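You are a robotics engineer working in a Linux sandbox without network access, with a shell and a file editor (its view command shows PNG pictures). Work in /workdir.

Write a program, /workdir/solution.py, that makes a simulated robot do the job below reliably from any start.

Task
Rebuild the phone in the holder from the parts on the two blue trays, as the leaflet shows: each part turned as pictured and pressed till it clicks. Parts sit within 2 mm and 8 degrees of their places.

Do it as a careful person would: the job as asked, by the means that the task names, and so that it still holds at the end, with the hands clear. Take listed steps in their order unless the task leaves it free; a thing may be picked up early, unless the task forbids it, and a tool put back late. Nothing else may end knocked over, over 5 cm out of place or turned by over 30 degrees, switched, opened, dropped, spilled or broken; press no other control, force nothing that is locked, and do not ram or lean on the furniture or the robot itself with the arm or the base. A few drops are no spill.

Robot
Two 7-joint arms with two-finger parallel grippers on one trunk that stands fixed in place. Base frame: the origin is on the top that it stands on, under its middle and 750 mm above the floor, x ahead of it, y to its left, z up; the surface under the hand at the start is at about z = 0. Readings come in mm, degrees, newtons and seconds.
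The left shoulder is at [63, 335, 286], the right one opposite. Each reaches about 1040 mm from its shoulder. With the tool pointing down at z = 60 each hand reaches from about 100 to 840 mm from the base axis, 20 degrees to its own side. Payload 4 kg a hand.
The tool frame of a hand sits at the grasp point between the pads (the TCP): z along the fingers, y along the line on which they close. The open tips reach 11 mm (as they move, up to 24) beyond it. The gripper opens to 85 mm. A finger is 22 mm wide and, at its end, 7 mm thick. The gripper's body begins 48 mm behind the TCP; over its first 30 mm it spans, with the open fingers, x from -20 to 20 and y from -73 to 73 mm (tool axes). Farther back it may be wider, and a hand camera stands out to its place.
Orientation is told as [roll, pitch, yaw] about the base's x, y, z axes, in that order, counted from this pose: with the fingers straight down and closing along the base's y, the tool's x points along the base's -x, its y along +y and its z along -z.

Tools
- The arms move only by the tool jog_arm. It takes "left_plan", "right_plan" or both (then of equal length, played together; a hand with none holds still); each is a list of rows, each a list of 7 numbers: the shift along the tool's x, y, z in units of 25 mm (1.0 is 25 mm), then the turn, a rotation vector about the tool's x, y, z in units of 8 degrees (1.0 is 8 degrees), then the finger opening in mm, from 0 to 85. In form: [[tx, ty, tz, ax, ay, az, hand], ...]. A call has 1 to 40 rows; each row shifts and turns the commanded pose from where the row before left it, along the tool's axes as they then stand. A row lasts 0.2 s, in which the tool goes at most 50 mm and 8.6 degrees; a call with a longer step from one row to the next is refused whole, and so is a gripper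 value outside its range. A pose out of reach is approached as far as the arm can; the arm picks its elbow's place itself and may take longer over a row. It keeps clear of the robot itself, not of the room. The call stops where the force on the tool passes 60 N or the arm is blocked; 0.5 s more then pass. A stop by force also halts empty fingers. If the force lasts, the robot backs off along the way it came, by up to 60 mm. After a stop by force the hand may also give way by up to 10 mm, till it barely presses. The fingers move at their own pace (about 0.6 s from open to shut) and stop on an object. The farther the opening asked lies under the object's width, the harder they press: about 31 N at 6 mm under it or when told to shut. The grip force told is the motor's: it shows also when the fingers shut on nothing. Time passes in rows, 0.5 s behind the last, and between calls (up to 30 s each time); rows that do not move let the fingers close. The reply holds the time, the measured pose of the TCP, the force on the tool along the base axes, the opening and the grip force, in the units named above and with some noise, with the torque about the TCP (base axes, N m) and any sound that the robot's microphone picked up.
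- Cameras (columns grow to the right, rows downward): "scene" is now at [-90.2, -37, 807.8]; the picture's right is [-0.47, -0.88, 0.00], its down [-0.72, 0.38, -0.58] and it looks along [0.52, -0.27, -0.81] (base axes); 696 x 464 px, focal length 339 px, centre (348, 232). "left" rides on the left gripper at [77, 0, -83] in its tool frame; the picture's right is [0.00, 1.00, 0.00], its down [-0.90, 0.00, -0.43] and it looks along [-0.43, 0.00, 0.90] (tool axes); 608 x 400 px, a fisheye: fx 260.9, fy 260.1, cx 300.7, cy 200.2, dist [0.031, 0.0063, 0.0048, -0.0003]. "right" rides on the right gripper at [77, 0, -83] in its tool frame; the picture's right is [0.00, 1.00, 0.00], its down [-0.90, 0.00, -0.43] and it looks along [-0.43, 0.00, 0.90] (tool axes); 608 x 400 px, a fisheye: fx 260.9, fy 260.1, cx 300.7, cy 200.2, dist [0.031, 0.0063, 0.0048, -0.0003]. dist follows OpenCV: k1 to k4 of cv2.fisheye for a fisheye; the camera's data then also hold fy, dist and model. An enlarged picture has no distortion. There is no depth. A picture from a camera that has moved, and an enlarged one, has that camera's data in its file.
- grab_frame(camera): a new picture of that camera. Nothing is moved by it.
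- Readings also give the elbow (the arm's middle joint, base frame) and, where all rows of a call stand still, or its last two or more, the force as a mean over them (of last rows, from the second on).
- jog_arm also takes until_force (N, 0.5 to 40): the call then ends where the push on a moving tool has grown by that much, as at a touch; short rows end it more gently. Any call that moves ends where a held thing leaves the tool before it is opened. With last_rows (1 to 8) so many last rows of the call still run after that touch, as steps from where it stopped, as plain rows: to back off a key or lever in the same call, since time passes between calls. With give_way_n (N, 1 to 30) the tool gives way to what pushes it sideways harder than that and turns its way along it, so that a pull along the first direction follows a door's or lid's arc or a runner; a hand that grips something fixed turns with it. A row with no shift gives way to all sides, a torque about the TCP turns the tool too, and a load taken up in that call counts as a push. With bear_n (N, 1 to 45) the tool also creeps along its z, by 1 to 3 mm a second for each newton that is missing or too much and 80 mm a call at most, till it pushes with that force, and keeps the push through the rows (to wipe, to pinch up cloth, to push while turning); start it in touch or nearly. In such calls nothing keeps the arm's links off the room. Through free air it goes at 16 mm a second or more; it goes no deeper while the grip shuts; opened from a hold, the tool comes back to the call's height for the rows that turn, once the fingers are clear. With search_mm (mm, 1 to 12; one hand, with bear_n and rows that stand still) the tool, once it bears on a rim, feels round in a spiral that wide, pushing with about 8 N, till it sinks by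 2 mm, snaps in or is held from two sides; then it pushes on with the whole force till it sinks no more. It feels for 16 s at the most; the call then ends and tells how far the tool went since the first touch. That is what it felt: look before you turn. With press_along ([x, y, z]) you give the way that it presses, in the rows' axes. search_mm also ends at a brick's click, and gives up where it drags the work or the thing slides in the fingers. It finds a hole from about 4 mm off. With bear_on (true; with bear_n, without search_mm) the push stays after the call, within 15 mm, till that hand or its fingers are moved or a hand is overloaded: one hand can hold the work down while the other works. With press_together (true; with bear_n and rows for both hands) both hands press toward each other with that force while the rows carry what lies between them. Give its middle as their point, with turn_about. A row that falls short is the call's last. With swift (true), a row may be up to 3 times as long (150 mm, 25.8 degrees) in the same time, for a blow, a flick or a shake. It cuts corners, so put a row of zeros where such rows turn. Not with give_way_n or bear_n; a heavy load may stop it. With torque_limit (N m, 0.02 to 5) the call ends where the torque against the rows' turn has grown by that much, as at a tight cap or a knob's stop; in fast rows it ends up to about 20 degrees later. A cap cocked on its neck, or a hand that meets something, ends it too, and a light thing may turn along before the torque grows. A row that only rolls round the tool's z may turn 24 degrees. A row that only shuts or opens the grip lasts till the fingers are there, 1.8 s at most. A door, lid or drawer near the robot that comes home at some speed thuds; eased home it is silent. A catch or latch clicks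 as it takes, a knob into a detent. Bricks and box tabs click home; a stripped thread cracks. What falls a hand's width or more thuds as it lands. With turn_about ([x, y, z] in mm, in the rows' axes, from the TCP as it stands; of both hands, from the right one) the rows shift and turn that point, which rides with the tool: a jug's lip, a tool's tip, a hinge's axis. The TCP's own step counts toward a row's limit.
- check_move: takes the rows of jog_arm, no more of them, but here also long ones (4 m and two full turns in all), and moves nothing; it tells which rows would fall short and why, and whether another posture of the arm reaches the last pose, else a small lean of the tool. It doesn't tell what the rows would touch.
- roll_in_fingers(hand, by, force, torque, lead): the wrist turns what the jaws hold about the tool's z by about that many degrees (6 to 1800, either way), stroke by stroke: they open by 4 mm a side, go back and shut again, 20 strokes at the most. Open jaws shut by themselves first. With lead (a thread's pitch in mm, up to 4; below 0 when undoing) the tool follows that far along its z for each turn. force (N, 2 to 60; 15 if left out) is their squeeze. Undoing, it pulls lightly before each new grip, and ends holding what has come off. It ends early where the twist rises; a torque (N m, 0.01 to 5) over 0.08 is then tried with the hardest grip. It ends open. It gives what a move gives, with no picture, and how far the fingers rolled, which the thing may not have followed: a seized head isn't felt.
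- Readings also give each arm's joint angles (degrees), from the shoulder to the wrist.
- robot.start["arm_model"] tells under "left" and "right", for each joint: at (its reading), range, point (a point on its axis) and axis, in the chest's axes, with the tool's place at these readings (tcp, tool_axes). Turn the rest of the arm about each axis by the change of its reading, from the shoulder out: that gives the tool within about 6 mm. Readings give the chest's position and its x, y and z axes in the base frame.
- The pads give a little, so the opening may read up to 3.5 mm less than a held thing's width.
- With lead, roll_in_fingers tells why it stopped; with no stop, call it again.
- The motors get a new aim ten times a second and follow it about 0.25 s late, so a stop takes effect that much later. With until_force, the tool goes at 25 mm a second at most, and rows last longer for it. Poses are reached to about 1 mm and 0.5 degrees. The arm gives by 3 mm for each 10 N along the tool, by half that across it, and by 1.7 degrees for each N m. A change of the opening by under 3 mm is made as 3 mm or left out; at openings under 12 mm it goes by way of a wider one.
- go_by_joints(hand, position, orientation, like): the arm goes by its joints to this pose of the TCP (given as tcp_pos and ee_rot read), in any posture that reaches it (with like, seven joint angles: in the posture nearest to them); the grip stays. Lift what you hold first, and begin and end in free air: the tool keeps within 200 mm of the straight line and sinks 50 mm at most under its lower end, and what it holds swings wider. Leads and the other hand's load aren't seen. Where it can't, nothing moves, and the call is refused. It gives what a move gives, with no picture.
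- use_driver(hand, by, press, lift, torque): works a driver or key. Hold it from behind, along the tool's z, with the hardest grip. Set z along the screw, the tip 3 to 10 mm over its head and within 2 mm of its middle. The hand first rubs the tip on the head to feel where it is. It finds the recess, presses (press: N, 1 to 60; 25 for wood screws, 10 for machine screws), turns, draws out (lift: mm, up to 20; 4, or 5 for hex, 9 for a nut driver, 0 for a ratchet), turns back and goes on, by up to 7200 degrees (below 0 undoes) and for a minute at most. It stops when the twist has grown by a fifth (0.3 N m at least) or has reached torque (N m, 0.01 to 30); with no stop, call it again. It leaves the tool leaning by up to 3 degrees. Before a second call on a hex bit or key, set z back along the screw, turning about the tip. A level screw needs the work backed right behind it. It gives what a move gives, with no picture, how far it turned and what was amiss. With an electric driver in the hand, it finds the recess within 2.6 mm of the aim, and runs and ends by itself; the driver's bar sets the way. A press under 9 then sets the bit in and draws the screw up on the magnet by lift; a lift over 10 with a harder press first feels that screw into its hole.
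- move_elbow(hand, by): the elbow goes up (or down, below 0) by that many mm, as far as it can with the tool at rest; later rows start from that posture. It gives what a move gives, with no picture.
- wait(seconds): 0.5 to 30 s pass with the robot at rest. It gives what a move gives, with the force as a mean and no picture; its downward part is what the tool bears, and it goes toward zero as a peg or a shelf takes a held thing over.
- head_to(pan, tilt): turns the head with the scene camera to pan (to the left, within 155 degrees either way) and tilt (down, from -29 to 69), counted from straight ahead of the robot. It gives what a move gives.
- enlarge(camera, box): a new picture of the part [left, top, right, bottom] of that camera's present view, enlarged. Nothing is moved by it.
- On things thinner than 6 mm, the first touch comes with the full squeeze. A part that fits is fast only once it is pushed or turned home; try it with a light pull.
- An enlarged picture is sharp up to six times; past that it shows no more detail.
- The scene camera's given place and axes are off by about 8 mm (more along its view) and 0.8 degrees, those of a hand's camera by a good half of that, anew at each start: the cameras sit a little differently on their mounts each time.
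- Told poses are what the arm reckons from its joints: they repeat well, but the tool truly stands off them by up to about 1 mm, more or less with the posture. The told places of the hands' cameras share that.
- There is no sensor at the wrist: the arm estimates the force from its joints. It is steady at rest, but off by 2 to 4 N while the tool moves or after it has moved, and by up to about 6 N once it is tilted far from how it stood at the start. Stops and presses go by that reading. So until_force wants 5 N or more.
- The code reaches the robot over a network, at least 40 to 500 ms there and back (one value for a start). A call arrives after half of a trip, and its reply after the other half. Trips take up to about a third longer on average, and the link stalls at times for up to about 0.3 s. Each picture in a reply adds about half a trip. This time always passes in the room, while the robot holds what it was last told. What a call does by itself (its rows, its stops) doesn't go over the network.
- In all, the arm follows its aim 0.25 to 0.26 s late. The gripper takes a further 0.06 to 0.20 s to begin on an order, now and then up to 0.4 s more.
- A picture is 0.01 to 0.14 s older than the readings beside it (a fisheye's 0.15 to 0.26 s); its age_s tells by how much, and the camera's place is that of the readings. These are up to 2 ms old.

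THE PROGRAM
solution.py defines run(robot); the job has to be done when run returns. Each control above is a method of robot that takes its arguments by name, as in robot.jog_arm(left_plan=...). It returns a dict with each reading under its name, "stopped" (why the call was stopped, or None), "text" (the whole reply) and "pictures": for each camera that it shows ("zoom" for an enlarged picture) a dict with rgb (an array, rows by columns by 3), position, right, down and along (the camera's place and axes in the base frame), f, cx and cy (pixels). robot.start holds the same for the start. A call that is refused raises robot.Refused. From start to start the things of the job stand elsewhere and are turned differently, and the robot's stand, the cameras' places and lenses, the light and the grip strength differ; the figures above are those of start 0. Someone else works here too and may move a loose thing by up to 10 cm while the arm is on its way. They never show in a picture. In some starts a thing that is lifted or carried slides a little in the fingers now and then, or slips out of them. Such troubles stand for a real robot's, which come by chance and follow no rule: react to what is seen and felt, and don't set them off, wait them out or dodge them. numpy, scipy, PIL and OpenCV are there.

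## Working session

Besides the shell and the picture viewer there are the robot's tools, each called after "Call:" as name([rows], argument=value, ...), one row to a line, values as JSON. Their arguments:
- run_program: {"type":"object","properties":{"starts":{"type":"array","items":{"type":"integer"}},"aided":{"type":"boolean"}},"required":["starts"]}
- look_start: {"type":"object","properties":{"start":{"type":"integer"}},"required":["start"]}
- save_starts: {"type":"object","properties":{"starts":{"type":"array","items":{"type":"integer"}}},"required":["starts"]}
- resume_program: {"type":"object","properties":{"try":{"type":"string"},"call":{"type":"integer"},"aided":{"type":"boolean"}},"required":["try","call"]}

Start 0 reads:
time: 0.0
left_tcp_pos: [542.9, -10.8, 324.7]
left_ee_rot: [0.0, 0.1, 0.1]
left_wrist_force: [0.0, 0.0, 0.0]
left_ft_torque: [0.0, 0.0, 0.0]
left_gripper_width: 85.1
left_gripper_force: 0.1
left_joint angles: [31.5, 42.0, -10.1, 42.1, 6.7, 96.3, 141.7]
left_elbow: [302.0, 188.1, 599.0]
right_tcp_pos: [456.5, -530.3, 330.5]
right_ee_rot: [0.0, 0.0, 0.1]
right_wrist_force: [0.0, 0.0, 0.0]
right_ft_torque: [0.0, 0.0, 0.0]
right_gripper_width: 85.1
right_gripper_force: 0.1
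right_joint angles: [-0.2, 20.5, 39.6, 80.9, -13.0, 83.2, -140.4]
right_elbow: [210.8, -337.1, 678.0]
chest position: [0.0, 0.0, 285.8]
chest axes: [[1.0, 0.0004, 0.0], [-0.0004, 1.0, 0.0], [0.0, 0.0, 1.0]]
head pan, tilt: [-27.9, 54.3]
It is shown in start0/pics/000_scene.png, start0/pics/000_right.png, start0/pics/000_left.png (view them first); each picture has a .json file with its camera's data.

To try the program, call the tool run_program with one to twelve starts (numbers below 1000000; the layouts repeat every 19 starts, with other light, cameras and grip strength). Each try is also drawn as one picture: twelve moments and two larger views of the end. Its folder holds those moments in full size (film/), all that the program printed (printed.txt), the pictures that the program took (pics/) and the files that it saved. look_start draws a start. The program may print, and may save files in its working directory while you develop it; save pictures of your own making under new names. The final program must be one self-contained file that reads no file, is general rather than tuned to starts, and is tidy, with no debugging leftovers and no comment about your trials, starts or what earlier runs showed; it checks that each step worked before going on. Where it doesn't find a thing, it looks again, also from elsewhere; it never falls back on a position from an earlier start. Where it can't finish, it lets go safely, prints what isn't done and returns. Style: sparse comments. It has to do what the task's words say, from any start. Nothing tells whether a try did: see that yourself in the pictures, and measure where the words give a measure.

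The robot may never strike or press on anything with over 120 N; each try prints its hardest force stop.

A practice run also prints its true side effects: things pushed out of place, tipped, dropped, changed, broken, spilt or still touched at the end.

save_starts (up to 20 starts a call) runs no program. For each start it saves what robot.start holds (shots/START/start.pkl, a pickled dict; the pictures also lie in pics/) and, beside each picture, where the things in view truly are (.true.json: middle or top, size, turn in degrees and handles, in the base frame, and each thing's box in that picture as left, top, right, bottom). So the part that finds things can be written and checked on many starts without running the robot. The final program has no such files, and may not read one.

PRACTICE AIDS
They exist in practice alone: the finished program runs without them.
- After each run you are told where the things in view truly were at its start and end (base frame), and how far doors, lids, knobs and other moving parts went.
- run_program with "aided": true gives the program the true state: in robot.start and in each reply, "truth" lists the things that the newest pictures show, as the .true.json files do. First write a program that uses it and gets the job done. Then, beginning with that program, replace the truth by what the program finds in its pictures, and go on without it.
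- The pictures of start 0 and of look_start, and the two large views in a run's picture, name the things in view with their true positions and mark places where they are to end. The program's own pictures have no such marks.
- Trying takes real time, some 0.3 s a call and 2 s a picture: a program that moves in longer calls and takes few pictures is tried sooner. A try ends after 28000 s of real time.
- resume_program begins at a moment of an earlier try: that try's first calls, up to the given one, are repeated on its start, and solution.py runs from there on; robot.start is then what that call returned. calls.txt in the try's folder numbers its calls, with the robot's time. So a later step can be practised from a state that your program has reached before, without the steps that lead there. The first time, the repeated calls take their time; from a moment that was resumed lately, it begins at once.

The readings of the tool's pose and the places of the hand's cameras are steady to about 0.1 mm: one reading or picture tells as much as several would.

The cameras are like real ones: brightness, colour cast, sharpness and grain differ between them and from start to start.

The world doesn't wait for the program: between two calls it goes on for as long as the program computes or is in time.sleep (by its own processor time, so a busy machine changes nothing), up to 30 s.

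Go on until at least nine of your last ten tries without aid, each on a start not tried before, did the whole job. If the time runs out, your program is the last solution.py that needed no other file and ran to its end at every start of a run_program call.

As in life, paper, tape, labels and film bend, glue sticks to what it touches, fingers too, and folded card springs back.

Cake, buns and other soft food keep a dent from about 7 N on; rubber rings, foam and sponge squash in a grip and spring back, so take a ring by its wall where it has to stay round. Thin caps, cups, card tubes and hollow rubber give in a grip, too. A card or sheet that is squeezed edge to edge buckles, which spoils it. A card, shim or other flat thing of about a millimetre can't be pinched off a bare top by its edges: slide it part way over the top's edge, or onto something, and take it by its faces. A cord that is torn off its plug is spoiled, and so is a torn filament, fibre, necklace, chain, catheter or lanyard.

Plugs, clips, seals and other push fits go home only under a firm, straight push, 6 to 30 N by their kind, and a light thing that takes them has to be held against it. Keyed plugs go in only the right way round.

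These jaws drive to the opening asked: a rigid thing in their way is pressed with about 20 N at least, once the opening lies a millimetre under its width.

```bash
cd /workdir; ls -laR . | head -50; cat start0/pics/*.json; nproc; free -g; python3 -V; pip list 2>/dev/null
```

```text
.:
total 16
drwxr-xr-x  4 agent agent 4096 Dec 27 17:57 .
drwxr-xr-x 22 root  root  4096 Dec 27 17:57 ..
drwxr-xr-x  2 agent agent 4096 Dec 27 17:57 pics
drwxr-xr-x  3 agent agent 4096 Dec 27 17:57 start0

./pics:
total 8
drwxr-xr-x 2 agent agent 4096 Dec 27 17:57 .
drwxr-xr-x 4 agent agent 4096 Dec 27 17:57 ..

./start0:
total 12
drwxr-xr-x 3 agent agent 4096 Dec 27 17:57 .
drwxr-xr-x 4 agent agent 4096 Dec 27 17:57 ..
drwxr-xr-x 2 agent agent 4096 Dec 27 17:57 pics

./start0/pics:
total 1264
drwxr-xr-x 2 agent agent   4096 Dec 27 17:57 .
drwxr-xr-x 3 agent agent   4096 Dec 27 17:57 ..
-rw-r--r-- 1 agent agent    266 Jan  1  1970 000_left.json
-rw-r--r-- 1 agent agent 397312 Jan  1  1970 000_left.png
-rw-r--r-- 1 agent agent    267 Jan  1  1970 000_right.json
-rw-r--r-- 1 agent agent 394766 Jan  1  1970 000_right.png
-rw-r--r-- 1 agent agent    195 Jan  1  1970 000_scene.json
-rw-r--r-- 1 agent agent 479107 Jan  1  1970 000_scene.png
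{"position": [466.5, -11.1, 406.9], "right": [-0.0032, 1.0, -0.0001], "down": [0.903, 0.0029, 0.4296], "along": [0.4296, 0.0012, -0.903], "f": 260.9, "cx": 300.7, "cy": 200.2, "fy": 260.1, "dist": [0.031, 0.0063, 0.0048, -0.0003], "model": "fisheye", "age_s": 0.251}{"position": [381.0, -530.7, 413.6], "right": [-0.0041, 1.0, 0.0003], "down": [0.9027, 0.0036, 0.4303], "along": [0.4303, 0.002, -0.9027], "f": 260.9, "cx": 300.7, "cy": 200.2, "fy": 260.1, "dist": [0.031, 0.0063, 0.0048, -0.0003], "model": "fisheye", "age_s": 0.254}{"position": [-90.2, -37.0, 807.8], "right": [-0.4678, -0.8838, 0.0], "down": [-0.7175, 0.3798, -0.584], "along": [0.5161, -0.2732, -0.8118], "f": 338.9, "cx": 348.0, "cy": 232.0, "age_s": 0.027}2
               total        used        free      shared  buff/cache   available
Mem:               3           0           3           0           0           3
Swap:              0           0           0
Python 3.13.15
```

View /workdir/start0/pics/000_scene.png

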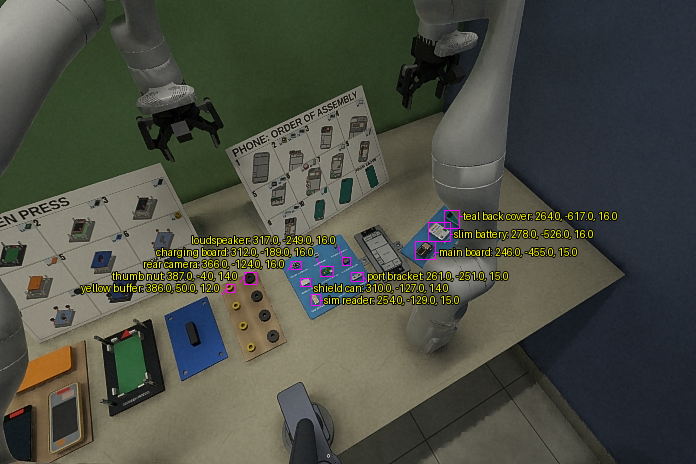

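View /workdir/start0/pics/000_right.png

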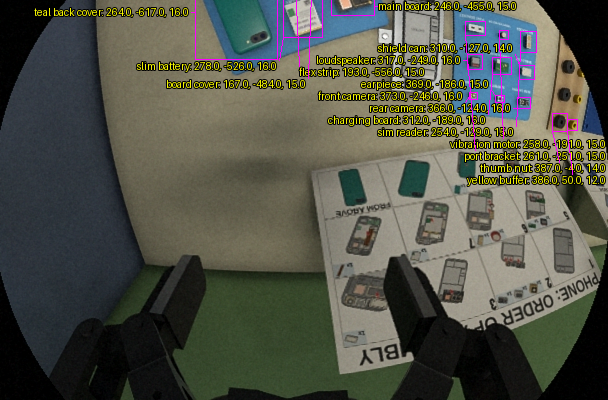

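View /workdir/start0/pics/000_left.png

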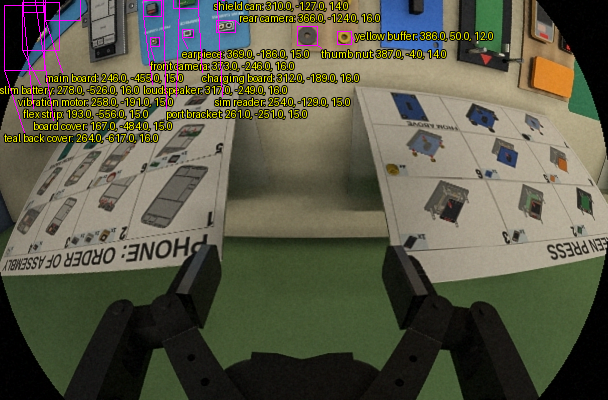

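Call:
save_starts(starts=[0,1,2,3,4,5,6,7,8,9,10,11,12,13,14,15,16,17,18])

```text
shots/0: start.pkl, pics/000_scene.true.json, pics/000_right.true.json, pics/000_left.true.json
shots/1: start.pkl, pics/000_scene.true.json, pics/000_right.true.json, pics/000_left.true.json
shots/2: start.pkl, pics/000_scene.true.json, pics/000_right.true.json, pics/000_left.true.json
shots/3: start.pkl, pics/000_scene.true.json, pics/000_right.true.json, pics/000_left.true.json
shots/4: start.pkl, pics/000_scene.true.json, pics/000_right.true.json, pics/000_left.true.json
shots/5: start.pkl, pics/000_scene.true.json, pics/000_right.true.json, pics/000_left.true.json
shots/6: start.pkl, pics/000_scene.true.json, pics/000_right.true.json, pics/000_left.true.json
shots/7: start.pkl, pics/000_scene.true.json, pics/000_right.true.json, pics/000_left.true.json
shots/8: start.pkl, pics/000_scene.true.json, pics/000_right.true.json, pics/000_left.true.json
shots/9: start.pkl, pics/000_scene.true.json, pics/000_right.true.json, pics/000_left.true.json
shots/10: start.pkl, pics/000_scene.true.json, pics/000_right.true.json, pics/000_left.true.json
shots/11: start.pkl, pics/000_scene.true.json, pics/000_right.true.json, pics/000_left.true.json
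shots/12: start.pkl, pics/000_scene.true.json, pics/000_right.true.json, pics/000_left.true.json
shots/13: start.pkl, pics/000_scene.true.json, pics/000_right.true.json, pics/000_left.true.json
shots/14: start.pkl, pics/000_scene.true.json, pics/000_right.true.json, pics/000_left.true.json
shots/15: start.pkl, pics/000_scene.true.json, pics/000_right.true.json, pics/000_left.true.json
shots/16: start.pkl, pics/000_scene.true.json, pics/000_right.true.json, pics/000_left.true.json
shots/17: start.pkl, pics/000_scene.true.json, pics/000_right.true.json, pics/000_left.true.json
shots/18: start.pkl, pics/000_scene.true.json, pics/000_right.true.json, pics/000_left.true.json
```

Call:
look_start(start=1)

```text
time: 0.0
left_tcp_pos: [428.8, 532.8, 250.8]
left_ee_rot: [0.0, -0.1, -0.1]
left_wrist_force: [0.0, 0.0, 0.0]
left_ft_torque: [0.0, 0.0, 0.0]
left_gripper_width: 85.3
left_gripper_force: 0.0
left_joint angles: [-4.1, 19.8, 34.1, 96.0, -11.9, 67.7, -138.8]
left_elbow: [205.0, 347.1, 679.9]
right_tcp_pos: [374.9, -30.1, 306.8]
right_ee_rot: [0.1, 0.0, 0.0]
right_wrist_force: [0.0, 0.0, 0.0]
right_ft_torque: [0.0, 0.0, 0.0]
right_gripper_width: 85.3
right_gripper_force: 0.1
right_joint angles: [39.5, 17.9, -5.4, 85.0, 1.6, 77.0, 135.0]
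right_elbow: [163.2, -252.0, 686.1]
chest position: [0.1, -0.2, 286.0]
chest axes: [[1.0, 0.0, 0.0], [0.0, 1.0, 0.0], [0.0, 0.0, 1.0]]
head pan, tilt: [-8.7, 68.8]
pictures: runs/002_start1/pics/000_scene.png, runs/002_start1/pics/000_right.png, runs/002_start1/pics/000_left.png
```

```bash
cd /workdir; ls shots/0 shots/0/pics; python3 -c "
import json
for c in ['scene','right']:
    d=json.load(open(f'shots/0/pics/000_{c}.true.json'))
    print(c,type(d))
    for t in (d if isinstance(d,list) else d.items()): print(t)
import pickle
s=pickle.load(open('shots/0/start.pkl','rb'))
for k,v in s.items():
    if k!='pictures': print(k,':',v)
for k,v in s['pictures'].items(): print(k,{a:(b if a!='rgb' else b.shape) for a,b in v.items()})
"; python3 -c "
import cv2,numpy,scipy,PIL;print(cv2.__version__,numpy.__version__,scipy.__version__,PIL.__version__)
import matplotlib"
```

```text
shots/0:
pics
start.pkl

shots/0/pics:
000_left.json
000_left.png
000_left.true.json
000_right.json
000_right.png
000_right.true.json
000_scene.json
000_scene.png
000_scene.true.json
scene <class 'dict'>
('time_s', 0.0)
('things', [{'name': 'rear camera', 'centre': [366.0, -124.0, 16.0], 'size': [24.0, 13.0, 6.0], 'yaw': -87.0, 'tilt': 0, 'foot_top_z': [13.0, 19.0], 'box': [291, 261, 301, 269]}, {'name': 'earpiece', 'centre': [369.0, -186.0, 15.0], 'size': [12.0, 9.0, 5.0], 'yaw': -87.0, 'tilt': 0, 'foot_top_z': [13.0, 18.0]}, {'name': 'front camera', 'centre': [373.0, -246.0, 16.0], 'size': [10.0, 10.0, 5.0], 'yaw': -87.0, 'tilt': 0, 'foot_top_z': [13.0, 18.0]}, {'name': 'main board', 'centre': [246.0, -455.0, 15.0], 'size': [52.0, 32.0, 4.0], 'yaw': -70.0, 'tilt': 0, 'foot_top_z': [13.0, 17.0], 'box': [415, 241, 435, 259]}, {'name': 'shield can', 'centre': [310.0, -127.0, 14.0], 'size': [24.0,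 15.0, 2.0], 'yaw': -87.0, 'tilt': 0, 'foot_top_z': [13.0, 15.0], 'box': [300, 278, 310, 286]}, {'name': 'charging board', 'centre': [312.0, -189.0, 16.0], 'size': [30.0, 20.0, 5.0], 'yaw': -87.0, 'tilt': 0, 'foot_top_z': [13.0, 18.0], 'box': [320, 266, 333, 276]}, {'name': 'loudspeaker', 'centre': [317.0, -249.0, 16.0], 'size': [18.0, 17.0, 5.0], 'yaw': -87.0, 'tilt': 0, 'foot_top_z': [13.0, 18.0], 'box': [342, 257, 350, 265]}, {'name': 'sim reader', 'centre': [254.0, -129.0, 15.0], 'size': [12.0, 26.0, 3.0], 'yaw': -87.0, 'tilt': 0, 'foot_top_z': [13.0, 16.0], 'box': [311, 294, 320, 305]}, {'name': 'vibration motor', 'centre': [258.0, -191.0, 15.0], 'size': [11.0, 11.0, 4.0], 'yaw': -87.0, 'tilt': 0, 'foot_top_z': [13.0, 17.0]}, {'name': 'slim battery', 'centre': [278.0, -526.0, 16.0], 'size': [40.0, 50.0, 5.0], 'yaw': -70.0, 'tilt': 0, 'foot_top_z': [13.0, 18.0], 'box': [428, 222, 450, 241]}, {'name': 'flex strip', 'centre': [193.0, -556.0, 15.0], 'size': [12.0, 67.0, 4.0], 'yaw': -70.0, 'tilt': 0, 'foot_top_z': [13.0, 17.0]}, {'name': 'board cover', 'centre': [167.0, -484.0, 15.0], 'size': [51.0, 31.0, 5.0], 'yaw': -70.0, 'tilt': 0, 'foot_top_z': [13.0, 18.0]}, {'name': 'port bracket', 'centre': [261.0, -251.0, 15.0], 'size': [30.0, 11.0, 5.0], 'yaw': -87.0, 'tilt': 0, 'foot_top_z': [13.0, 18.0], 'box': [351, 272, 363, 281]}, {'name': 'teal back cover', 'centre': [264.0, -617.0, 16.0], 'size': [60.0, 128.0, 6.0], 'yaw': -70.0, 'tilt': 0, 'foot_top_z': [13.0, 19.0], 'box': [444, 210, 459, 228]}, {'name': 'thumb nut', 'centre': [387.0, -4.0, 14.0], 'size': [28.0, 28.0, 15.0], 'yaw': -90.0, 'tilt': 0, 'foot_top_z': [6.0, 21.0], 'box': [244, 272, 256, 284]}, {'name': 'yellow buffer', 'centre': [386.0, 50.0, 12.0], 'size': [18.0, 18.0, 12.0], 'yaw': -90.0, 'tilt': 0, 'foot_top_z':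 [6.0, 18.0], 'box': [226, 284, 234, 292]}])
right <class 'dict'>
('time_s', 0.0)
('things', [{'name': 'rear camera', 'centre': [366.0, -124.0, 16.0], 'size': [24.0, 13.0, 6.0], 'yaw': -87.0, 'tilt': 0, 'foot_top_z': [13.0, 19.0], 'box': [517, 97, 530, 108]}, {'name': 'earpiece', 'centre': [369.0, -186.0, 15.0], 'size': [12.0, 9.0, 5.0], 'yaw': -87.0, 'tilt': 0, 'foot_top_z': [13.0, 18.0], 'box': [495, 95, 504, 102]}, {'name': 'front camera', 'centre': [373.0, -246.0, 16.0], 'size': [10.0, 10.0, 5.0], 'yaw': -87.0, 'tilt': 0, 'foot_top_z': [13.0, 18.0], 'box': [469, 92, 477, 99]}, {'name': 'main board', 'centre': [246.0, -455.0, 15.0], 'size': [52.0, 32.0, 4.0], 'yaw': -70.0, 'tilt': 0, 'foot_top_z': [13.0, 17.0], 'box': [331, -18, 374, 15]}, {'name': 'shield can', 'centre': [310.0, -127.0, 14.0], 'size': [24.0, 15.0, 2.0], 'yaw': -87.0, 'tilt': 0, 'foot_top_z': [13.0, 15.0], 'box': [519, 65, 534, 79]}, {'name': 'charging board', 'centre': [312.0, -189.0, 16.0], 'size': [30.0, 20.0, 5.0], 'yaw': -87.0, 'tilt': 0, 'foot_top_z': [13.0, 18.0], 'box': [492, 57, 511, 74]}, {'name': 'loudspeaker', 'centre': [317.0, -249.0, 16.0], 'size': [18.0, 17.0, 5.0], 'yaw': -87.0, 'tilt': 0, 'foot_top_z': [13.0, 18.0], 'box': [467, 54, 482, 69]}, {'name': 'sim reader', 'centre': [254.0, -129.0, 15.0], 'size': [12.0, 26.0, 3.0], 'yaw': -87.0, 'tilt': 0, 'foot_top_z': [13.0, 16.0], 'box': [520, 31, 536, 52]}, {'name': 'vibration motor', 'centre': [258.0, -191.0, 15.0], 'size': [11.0, 11.0, 4.0], 'yaw': -87.0, 'tilt': 0, 'foot_top_z': [13.0, 17.0], 'box': [499, 30, 508, 39]}, {'name': 'slim battery', 'centre': [278.0, -526.0, 16.0], 'size': [40.0, 50.0, 5.0], 'yaw': -70.0, 'tilt': 0, 'foot_top_z': [13.0, 18.0], 'box': [283, -3, 322, 37]}, {'name': 'flex strip', 'centre': [193.0, -556.0, 15.0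], 'size': [12.0, 67.0, 4.0], 'yaw': -70.0, 'tilt': 0, 'foot_top_z': [13.0, 17.0], 'box': [267, -57, 295, -15]}, {'name': 'board cover', 'centre': [167.0, -484.0, 15.0], 'size': [51.0, 31.0, 5.0], 'yaw': -70.0, 'tilt': 0, 'foot_top_z': [13.0, 18.0], 'box': [312, -66, 355, -36]}, {'name': 'port bracket', 'centre': [261.0, -251.0, 15.0], 'size': [30.0, 11.0, 5.0], 'yaw': -87.0, 'tilt': 0, 'foot_top_z': [13.0, 18.0], 'box': [465, 21, 485, 35]}, {'name': 'teal back cover', 'centre': [264.0, -617.0, 16.0], 'size': [60.0, 128.0, 6.0], 'yaw': -70.0, 'tilt': 0, 'foot_top_z': [13.0, 19.0], 'box': [195, -34, 277, 59]}, {'name': 'thumb nut', 'centre': [387.0, -4.0, 14.0], 'size': [28.0, 28.0, 15.0], 'yaw': -90.0, 'tilt': 0, 'foot_top_z': [6.0, 21.0], 'box': [552, 113, 567, 131]}, {'name': 'yellow buffer', 'centre': [386.0, 50.0, 12.0], 'size': [18.0, 18.0, 12.0], 'yaw': -90.0, 'tilt': 0, 'foot_top_z': [6.0, 18.0], 'box': [567, 119, 577, 130]}])
stopped : None
text : time: 0.0
left_tcp_pos: [542.9, -10.8, 324.7]
left_ee_rot: [0.0, 0.1, 0.1]
left_wrist_force: [0.0, 0.0, 0.0]
left_ft_torque: [0.0, 0.0, 0.0]
left_gripper_width: 85.1
left_gripper_force: 0.1
left_joint angles: [31.5, 42.0, -10.1, 42.1, 6.7, 96.3, 141.7]
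left_elbow: [302.0, 188.1, 599.0]
right_tcp_pos: [456.5, -530.3, 330.5]
right_ee_rot: [0.0, 0.0, 0.1]
right_wrist_force: [0.0, 0.0, 0.0]
right_ft_torque: [0.0, 0.0, 0.0]
right_gripper_width: 85.1
right_gripper_force: 0.1
right_joint angles: [-0.2, 20.5, 39.6, 80.9, -13.0, 83.2, -140.4]
right_elbow: [210.8, -337.1, 678.0]
chest position: [0.0, 0.0, 285.8]
chest axes: [[1.0, 0.0004, 0.0], [-0.0004, 1.0, 0.0], [0.0, 0.0, 1.0]]
head pan, tilt: [-27.9, 54.3]
time : 0.0
left_tcp_pos : [542.9, -10.8, 324.7]
left_ee_rot : [0.0, 0.1, 0.1]
left_wrist_force : [0.0, 0.0, 0.0]
left_ft_torque : [0.0, 0.0, 0.0]
left_gripper_width : 85.1
left_gripper_force : 0.1
left_joint angles : [31.5, 42.0, -10.1, 42.1, 6.7, 96.3, 141.7]
left_elbow : [302.0, 188.1, 599.0]
right_tcp_pos : [456.5, -530.3, 330.5]
right_ee_rot : [0.0, 0.0, 0.1]
right_wrist_force : [0.0, 0.0, 0.0]
right_ft_torque : [0.0, 0.0, 0.0]
right_gripper_width : 85.1
right_gripper_force : 0.1
right_joint angles : [-0.2, 20.5, 39.6, 80.9, -13.0, 83.2, -140.4]
right_elbow : [210.8, -337.1, 678.0]
chest position : [0.0, 0.0, 285.8]
chest axes : [[1.0, 0.0004, 0.0], [-0.0004, 1.0, 0.0], [0.0, 0.0, 1.0]]
head pan, tilt : [-27.9, 54.3]
arm_model : {'left': {'at': [31.51, 42.0, -10.06, 42.14, 6.71, 96.31, 141.68], 'range': [[-175.0, 175.0], [-126.0, 126.0], [-175.0, 175.0], [2.0, 145.0], [-175.0, 175.0], [-117.0, 117.0], [-175.0, 175.0]], 'point': [[60.0, 330.0, -128.3], [62.8, 334.6, 0.0], [186.2, 266.4, 156.4], [302.2, 187.9, 313.5], [460.8, 54.7, 336.9], [543.4, -10.7, 348.5], [543.1, -10.8, 181.0]], 'axis': [[0.0, 0.0, -1.0], [0.5227, 0.8525, 0.0], [0.5705, -0.3497, 0.7431], [0.6253, 0.7716, -0.1169], [0.7803, -0.6158, 0.109], [0.6196, 0.7849, -0.0008], [-0.0013, 0.0, -1.0]], 'slides': [False, False, False, False, False, False, False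], 'tcp': [542.9, -10.8, 39.0], 'tool_axes': [[-1.0, -0.0007, 0.0013], [-0.0007, 1.0, 0.0], [-0.0013, 0.0, -1.0]]}, 'right': {'at': [-0.18, 20.53, 39.56, 80.85, -13.01, 83.24, -140.42], 'range': [[-175.0, 175.0], [-126.0, 126.0], [-175.0, 175.0], [2.0, 145.0], [-175.0, 175.0], [-117.0, 117.0], [-175.0, 175.0]], 'point': [[60.0, -330.0, -128.3], [60.0, -335.4, 0.0], [133.7, -342.0, 197.1], [211.3, -337.3, 392.6], [374.9, -463.9, 366.6], [456.3, -530.7, 354.1], [456.3, -530.5, 186.6]], 'axis': [[0.0, 0.0, 1.0], [0.0031, 1.0, 0.0], [-0.3507, 0.0011, -0.9365], [0.5988, 0.7691, -0.2234], [-0.7666, 0.6311, 0.1181], [0.6356, 0.772, 0.0001], [0.0003, -0.0004, 1.0]], 'slides': [False, False, False, False, False, False, False], 'tcp': [456.3, -530.4, 44.6], 'tool_axes': [[-1.0, -0.0021, 0.0003], [-0.0021, 1.0, 0.0004], [-0.0003, 0.0004, -1.0]]}}
scene {'position': array([-90.2, -37. , 807.8]), 'right': array([-0.4678, -0.8838,  0.    ]), 'down': array([-0.7175,  0.3798, -0.584 ]), 'along': array([ 0.5161, -0.2732, -0.8118]), 'f': 338.9, 'cx': 348.0, 'cy': 232.0, 'age_s': 0.027, 'rgb': (464, 696, 3)}
right {'position': array([ 381. , -530.7,  413.6]), 'right': array([-4.1e-03,  1.0e+00,  3.0e-04]), 'down': array([0.9027, 0.0036, 0.4303]), 'along': array([ 0.4303,  0.002 , -0.9027]), 'f': 260.9, 'cx': 300.7, 'cy': 200.2, 'fy': 260.1, 'dist': array([ 0.031 ,  0.0063,  0.0048, -0.0003]), 'model': 'fisheye', 'age_s': 0.254, 'rgb': (400, 608, 3)}
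left {'position': array([466.5, -11.1, 406.9]), 'right': array([-3.2e-03,  1.0e+00, -1.0e-04]), 'down': array([0.903 , 0.0029, 0.4296]), 'along': array([ 0.4296,  0.0012, -0.903 ]), 'f': 260.9, 'cx': 300.7, 'cy': 200.2, 'fy': 260.1, 'dist': array([ 0.031 ,  0.0063,  0.0048, -0.0003]), 'model': 'fisheye', 'age_s': 0.251, 'rgb': (400, 608, 3)}
4.12.0 2.3.5 1.16.1 12.3.0Traceback (most recent call last):
  File "<string>", line 3, in <module>
    import matplotlib
ModuleNotFoundError: No module named 'matplotlib'
```

View /workdir/runs/002_start1/pics/000_scene.png

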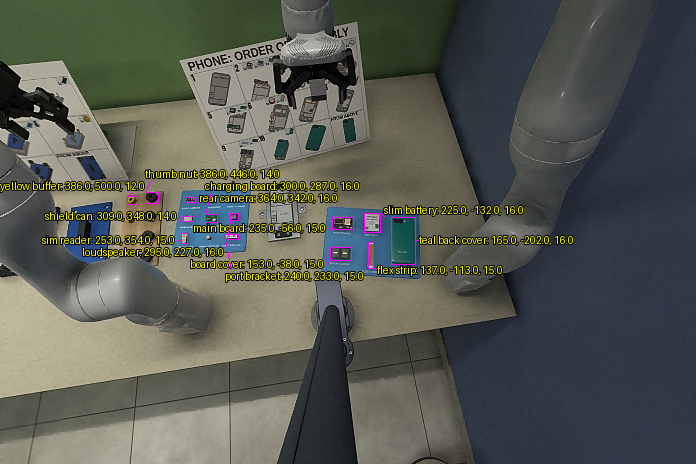

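```bash
cd /workdir; mkdir -p tmp; python3 -c "
import json,pickle,cv2,numpy as np
ims=[]
for i in range(19):
    s=pickle.load(open(f'shots/{i}/start.pkl','rb'))
    im=s['pictures']['scene']['rgb'][:,:,::-1].copy()
    cv2.putText(im,str(i),(10,40),0,1.2,(0,255,255),2)
    ims.append(im)
    T={}
    for c in ['scene','right','left']:
        for t in json.load(open(f'shots/{i}/pics/000_{c}.true.json'))['things']: T[t['name']]=t
    print(i,s['left_tcp_pos'],s['right_tcp_pos'],s['head pan, tilt'],s['pictures']['scene']['position'],s['pictures']['scene']['f'],s['pictures']['right']['f'],s['pictures']['left']['f'], s['chest position'])
    for n,t in T.items(): print('     ',n,t['centre'],t['size'],t['yaw'])
ims.append(ims[0]*0)
for k in range(0,20,6):
    g=ims[k:k+6]
    while len(g)<6: g.append(ims[0]*0)
    cv2.imwrite(f'tmp/m{k}.png',np.vstack([np.hstack(g[0:2]),np.hstack(g[2:4]),np.hstack(g[4:6])]))
" > tmp/starts.txt; grep -v '^  ' tmp/starts.txt; sed -n 1,90p tmp/starts.txt
```

```text
0 [542.9, -10.8, 324.7] [456.5, -530.3, 330.5] [-27.9, 54.3] [-90.2 -37.  807.8] 338.9 260.9 260.9 [0.0, 0.0, 285.8]
1 [428.8, 532.8, 250.8] [374.9, -30.1, 306.8] [-8.7, 68.8] [-101.    -9.   790.2] 317.3 260.9 260.9 [0.1, -0.2, 286.0]
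2 [451.0, 303.6, 289.6] [369.8, -70.0, 354.3] [3.8, 64.9] [-91.3   4.6 787. ] 268.0 260.9 260.9 [0.1, 0.0, 286.0]
3 [453.3, -76.6, 356.6] [431.2, -601.7, 246.5] [-42.3, 57.0] [-104.   -51.   804.2] 263.1 260.9 260.9 [-0.1, 0.1, 285.7]
4 [374.1, -40.9, 346.9] [443.1, -604.4, 282.7] [-53.6, 52.2] [-111.7  -65.5  810.7] 303.9 260.9 260.9 [0.1, -0.1, 285.7]
5 [516.3, 355.9, 261.1] [458.4, -30.4, 249.6] [12.1, 68.8] [-101.6   12.5  790.2] 287.8 260.9 260.9 [0.1, -0.0, 286.1]
6 [445.9, 109.5, 258.6] [480.0, -255.3, 287.2] [-16.1, 68.8] [-102.6  -16.5  790.2] 274.6 260.9 260.9 [-0.1, 0.1, 285.9]
7 [445.0, 115.9, 280.4] [528.4, -379.3, 308.5] [-26.4, 66.8] [-103.9  -27.9  792.3] 338.9 260.9 260.9 [-0.0, -0.2, 285.5]
8 [459.1, 289.9, 278.4] [444.1, -117.5, 310.4] [14.0, 68.8] [-102.1   14.5  790.2] 332.5 260.9 260.9 [-0.2, -0.1, 285.7]
9 [451.7, 82.9, 301.3] [466.9, -278.5, 282.8] [-15.3, 63.5] [-95.2 -17.8 796. ] 309.1 260.9 260.9 [0.0, -0.2, 285.8]
10 [538.7, -68.5, 310.1] [416.1, -630.4, 283.1] [-45.3, 60.4] [-109.8  -50.7  799.7] 328.2 260.9 260.9 [0.0, 0.0, 285.9]
11 [496.2, 222.9, 283.0] [496.2, -221.1, 251.6] [-19.5, 68.8] [-103.7  -20.   790.2] 325.7 260.9 260.9 [0.2, 0.1, 285.9]
12 [431.7, 158.3, 305.5] [489.6, -235.7, 318.2] [17.7, 58.1] [-89.3  22.5 802.6] 275.6 260.9 260.9 [0.0, 0.2, 286.0]
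13 [368.4, 77.4, 320.9] [497.3, -375.2, 274.5] [-8.4, 65.0] [-95.6  -9.5 794.3] 337.9 260.9 260.9 [0.2, 0.0, 285.8]
14 [542.2, -38.1, 281.2] [418.9, -625.2, 279.6] [-25.9, 50.4] [-85.1 -36.5 813.3] 272.2 260.9 260.9 [0.2, -0.1, 285.9]
15 [372.4, -55.8, 339.7] [408.0, -567.4, 307.4] [-41.7, 50.8] [-98.1 -55.1 812.7] 337.8 260.9 260.9 [-0.1, -0.1, 285.9]
16 [373.2, -44.6, 259.0] [417.5, -625.6, 265.8] [-49.6, 59.6] [-113.1  -55.2  800.8] 296.3 260.9 260.9 [0.1, -0.1, 285.8]
17 [507.7, 193.0, 287.0] [487.1, -241.9, 309.7] [-25.1, 68.8] [-105.9  -25.4  790.2] 322.5 260.9 260.9 [-0.1, 0.1, 285.9]
18 [542.1, 37.9, 308.3] [411.9, -354.8, 338.7] [-33.3, 65.2] [-105.8  -35.6  794.1] 361.3 260.9 260.9 [-0.1, -0.0, 285.7]
0 [542.9, -10.8, 324.7] [456.5, -530.3, 330.5] [-27.9, 54.3] [-90.2 -37.  807.8] 338.9 260.9 260.9 [0.0, 0.0, 285.8]
      rear camera [366.0, -124.0, 16.0] [24.0, 13.0, 6.0] -87.0
      earpiece [369.0, -186.0, 15.0] [12.0, 9.0, 5.0] -87.0
      front camera [373.0, -246.0, 16.0] [10.0, 10.0, 5.0] -87.0
      main board [246.0, -455.0, 15.0] [52.0, 32.0, 4.0] -70.0
      shield can [310.0, -127.0, 14.0] [24.0, 15.0, 2.0] -87.0
      charging board [312.0, -189.0, 16.0] [30.0, 20.0, 5.0] -87.0
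      loudspeaker [317.0, -249.0, 16.0] [18.0, 17.0, 5.0] -87.0
      sim reader [254.0, -129.0, 15.0] [12.0, 26.0, 3.0] -87.0
      vibration motor [258.0, -191.0, 15.0] [11.0, 11.0, 4.0] -87.0
      slim battery [278.0, -526.0, 16.0] [40.0, 50.0, 5.0] -70.0
      flex strip [193.0, -556.0, 15.0] [12.0, 67.0, 4.0] -70.0
      board cover [167.0, -484.0, 15.0] [51.0, 31.0, 5.0] -70.0
      port bracket [261.0, -251.0, 15.0] [30.0, 11.0, 5.0] -87.0
      teal back cover [264.0, -617.0, 16.0] [60.0, 128.0, 6.0] -70.0
      thumb nut [387.0, -4.0, 14.0] [28.0, 28.0, 15.0] -90.0
      yellow buffer [386.0, 50.0, 12.0] [18.0, 18.0, 12.0] -90.0
1 [428.8, 532.8, 250.8] [374.9, -30.1, 306.8] [-8.7, 68.8] [-101.    -9.   790.2] 317.3 260.9 260.9 [0.1, -0.2, 286.0]
      rear camera [364.0, 342.0, 16.0] [24.0, 13.0, 6.0] -96.0
      earpiece [357.0, 281.0, 15.0] [12.0, 9.0, 5.0] -96.0
      front camera [351.0, 221.0, 16.0] [10.0, 10.0, 5.0] -96.0
      main board [235.0, -56.0, 15.0] [52.0, 32.0, 4.0] -102.0
      shield can [309.0, 348.0, 14.0] [24.0, 15.0, 2.0] -96.0
      charging board [300.0, 287.0, 16.0] [30.0, 20.0, 5.0] -96.0
      loudspeaker [295.0, 227.0, 16.0] [18.0, 17.0, 5.0] -96.0
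      sim reader [253.0, 354.0, 15.0] [12.0, 26.0, 3.0] -96.0
      vibration motor [246.0, 293.0, 15.0] [11.0, 11.0, 4.0] -96.0
      slim battery [225.0, -132.0, 16.0] [40.0, 50.0, 5.0] -102.0
      flex strip [137.0, -113.0, 15.0] [12.0, 67.0, 4.0] -102.0
      board cover [153.0, -38.0, 15.0] [51.0, 31.0, 5.0] -102.0
      port bracket [240.0, 233.0, 15.0] [30.0, 11.0, 5.0] -96.0
      teal back cover [165.0, -202.0, 16.0] [60.0, 128.0, 6.0] -102.0
      yellow buffer [386.0, 500.0, 12.0] [18.0, 18.0, 12.0] -90.0
      thumb nut [386.0, 446.0, 14.0] [28.0, 28.0, 15.0] -90.0
2 [451.0, 303.6, 289.6] [369.8, -70.0, 354.3] [3.8, 64.9] [-91.3   4.6 787. ] 268.0 260.9 260.9 [0.1, 0.0, 286.0]
      rear camera [297.0, 304.0, 16.0] [24.0, 13.0, 6.0] -89.0
      earpiece [298.0, 242.0, 15.0] [12.0, 9.0, 5.0] -89.0
      front camera [299.0, 182.0, 16.0] [10.0, 10.0, 5.0] -89.0
      main board [327.0, -116.0, 15.0] [52.0, 32.0, 4.0] -96.0
      shield can [241.0, 303.0, 14.0] [24.0, 15.0, 2.0] -89.0
      charging board [240.0, 241.0, 16.0] [30.0, 20.0, 5.0] -89.0
      loudspeaker [243.0, 181.0, 16.0] [18.0, 17.0, 5.0] -89.0
      sim reader [185.0, 302.0, 15.0] [12.0, 26.0, 3.0] -89.0
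      vibration motor [186.0, 240.0, 15.0] [11.0, 11.0, 4.0] -89.0
      slim battery [325.0, -193.0, 16.0] [40.0, 50.0, 5.0] -96.0
      flex strip [236.0, -184.0, 15.0] [12.0, 67.0, 4.0] -96.0
      board cover [243.0, -108.0, 15.0] [51.0, 31.0, 5.0] -96.0
      port bracket [187.0, 180.0, 15.0] [30.0, 11.0, 5.0] -89.0
      teal back cover [274.0, -269.0, 16.0] [60.0, 128.0, 6.0] -96.0
      thumb nut [386.0, 396.0, 14.0] [28.0, 28.0, 15.0] -90.0
      phone leaflet [555.0, 113.0, 133.0] [420.0, 193.0, 265.0] -93.0
3 [453.3, -76.6, 356.6] [431.2, -601.7, 246.5] [-42.3, 57.0] [-104.   -51.   804.2] 263.1 260.9 260.9 [-0.1, 0.1, 285.7]
      rear camera [360.0, -105.0, 16.0] [24.0, 13.0, 6.0] -101.0
      earpiece [349.0, -166.0, 15.0] [12.0, 9.0, 5.0] -101.0
      front camera [338.0, -225.0, 16.0] [10.0, 10.0, 5.0] -101.0
      main board [246.0, -501.0, 15.0] [52.0, 32.0, 4.0] -60.0
      shield can [305.0, -95.0, 14.0] [24.0, 15.0, 2.0] -101.0
      charging board [292.0, -155.0, 16.0] [30.0, 20.0, 5.0] -101.0
      loudspeaker [283.0, -215.0, 16.0] [18.0, 17.0, 5.0] -101.0
      sim reader [250.0, -85.0, 15.0] [12.0, 26.0, 3.0] -101.0
      vibration motor [239.0, -145.0, 15.0] [11.0, 11.0, 4.0] -101.0
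      slim battery [289.0, -565.0, 16.0] [40.0, 50.0, 5.0] -60.0
      flex strip [212.0, -610.0, 15.0] [12.0, 67.0, 4.0] -60.0
      board cover [173.0, -543.0, 15.0] [51.0, 31.0, 5.0] -60.0
      port bracket [228.0, -204.0, 15.0] [30.0, 11.0, 5.0] -101.0
      teal back cover [292.0, -657.0, 16.0] [60.0, 128.0, 6.0] -60.0
      phone leaflet [542.0, -397.0, 133.0] [420.0, 193.0, 265.0] -84.0
      large blue kitting tray [249.0, -591.0, 9.0] [250.0, 186.0, 18.0] -60.0
4 [374.1, -40.9, 346.9] [443.1, -604.4, 282.7] [-53.6, 52.2] [-111.7  -65.5  810.7] 303.9 260.9 260.9 [0.1, -0.1, 285.7]
      rear camera [294.0, -109.0, 16.0] [24.0, 13.0, 6.0] -92.0
      earpiece [292.0, -171.0, 15.0] [12.0, 9.0, 5.0] -92.0
      front camera [291.0, -231.0, 16.0] [10.0, 10.0, 5.0] -92.0
      main board [246.0, -467.0, 15.0] [52.0, 32.0, 4.0] -67.0
      shield can [238.0, -107.0, 14.0] [24.0, 15.0, 2.0] -92.0
      charging board [235.0, -169.0, 16.0] [30.0, 20.0, 5.0] -92.0
      loudspeaker [235.0, -229.0, 16.0] [18.0, 17.0, 5.0] -92.0
      sim reader [182.0, -105.0, 15.0] [12.0, 26.0, 3.0] -92.0
      vibration motor [180.0, -167.0, 15.0] [11.0, 11.0, 4.0] -92.0
      slim battery [282.0, -535.0, 16.0] [40.0, 50.0, 5.0] -67.0
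      flex strip [200.0, -571.0, 15.0] [12.0, 67.0, 4.0] -67.0
      board cover [169.0, -500.0, 15.0] [51.0, 31.0, 5.0] -67.0
      port bracket [179.0, -227.0, 15.0] [30.0, 11.0, 5.0] -92.0
      teal back cover [274.0, -627.0, 16.0] [60.0, 128.0, 6.0] -67.0
      thumb nut [329.0, -4.0, 14.0] [28.0, 28.0, 15.0] -90.0
5 [516.3, 355.9, 261.1] [458.4, -30.4, 249.6] [12.1, 68.8] [-101.6   12.5  790.2] 287.8 260.9 260.9 [0.1, -0.0, 286.1]
      rear camera [336.0, 276.0, 16.0] [24.0, 13.0, 6.0] -109.0
      earpiece [315.0, 217.0, 15.0] [12.0, 9.0, 5.0] -109.0
      front camera [296.0, 161.0, 16.0] [10.0, 10.0, 5.0] -109.0
      main board [328.0, -80.0, 15.0] [52.0, 32.0, 4.0] -89.0
      shield can [283.0, 295.0, 14.0] [24.0, 15.0, 2.0] -109.0
```

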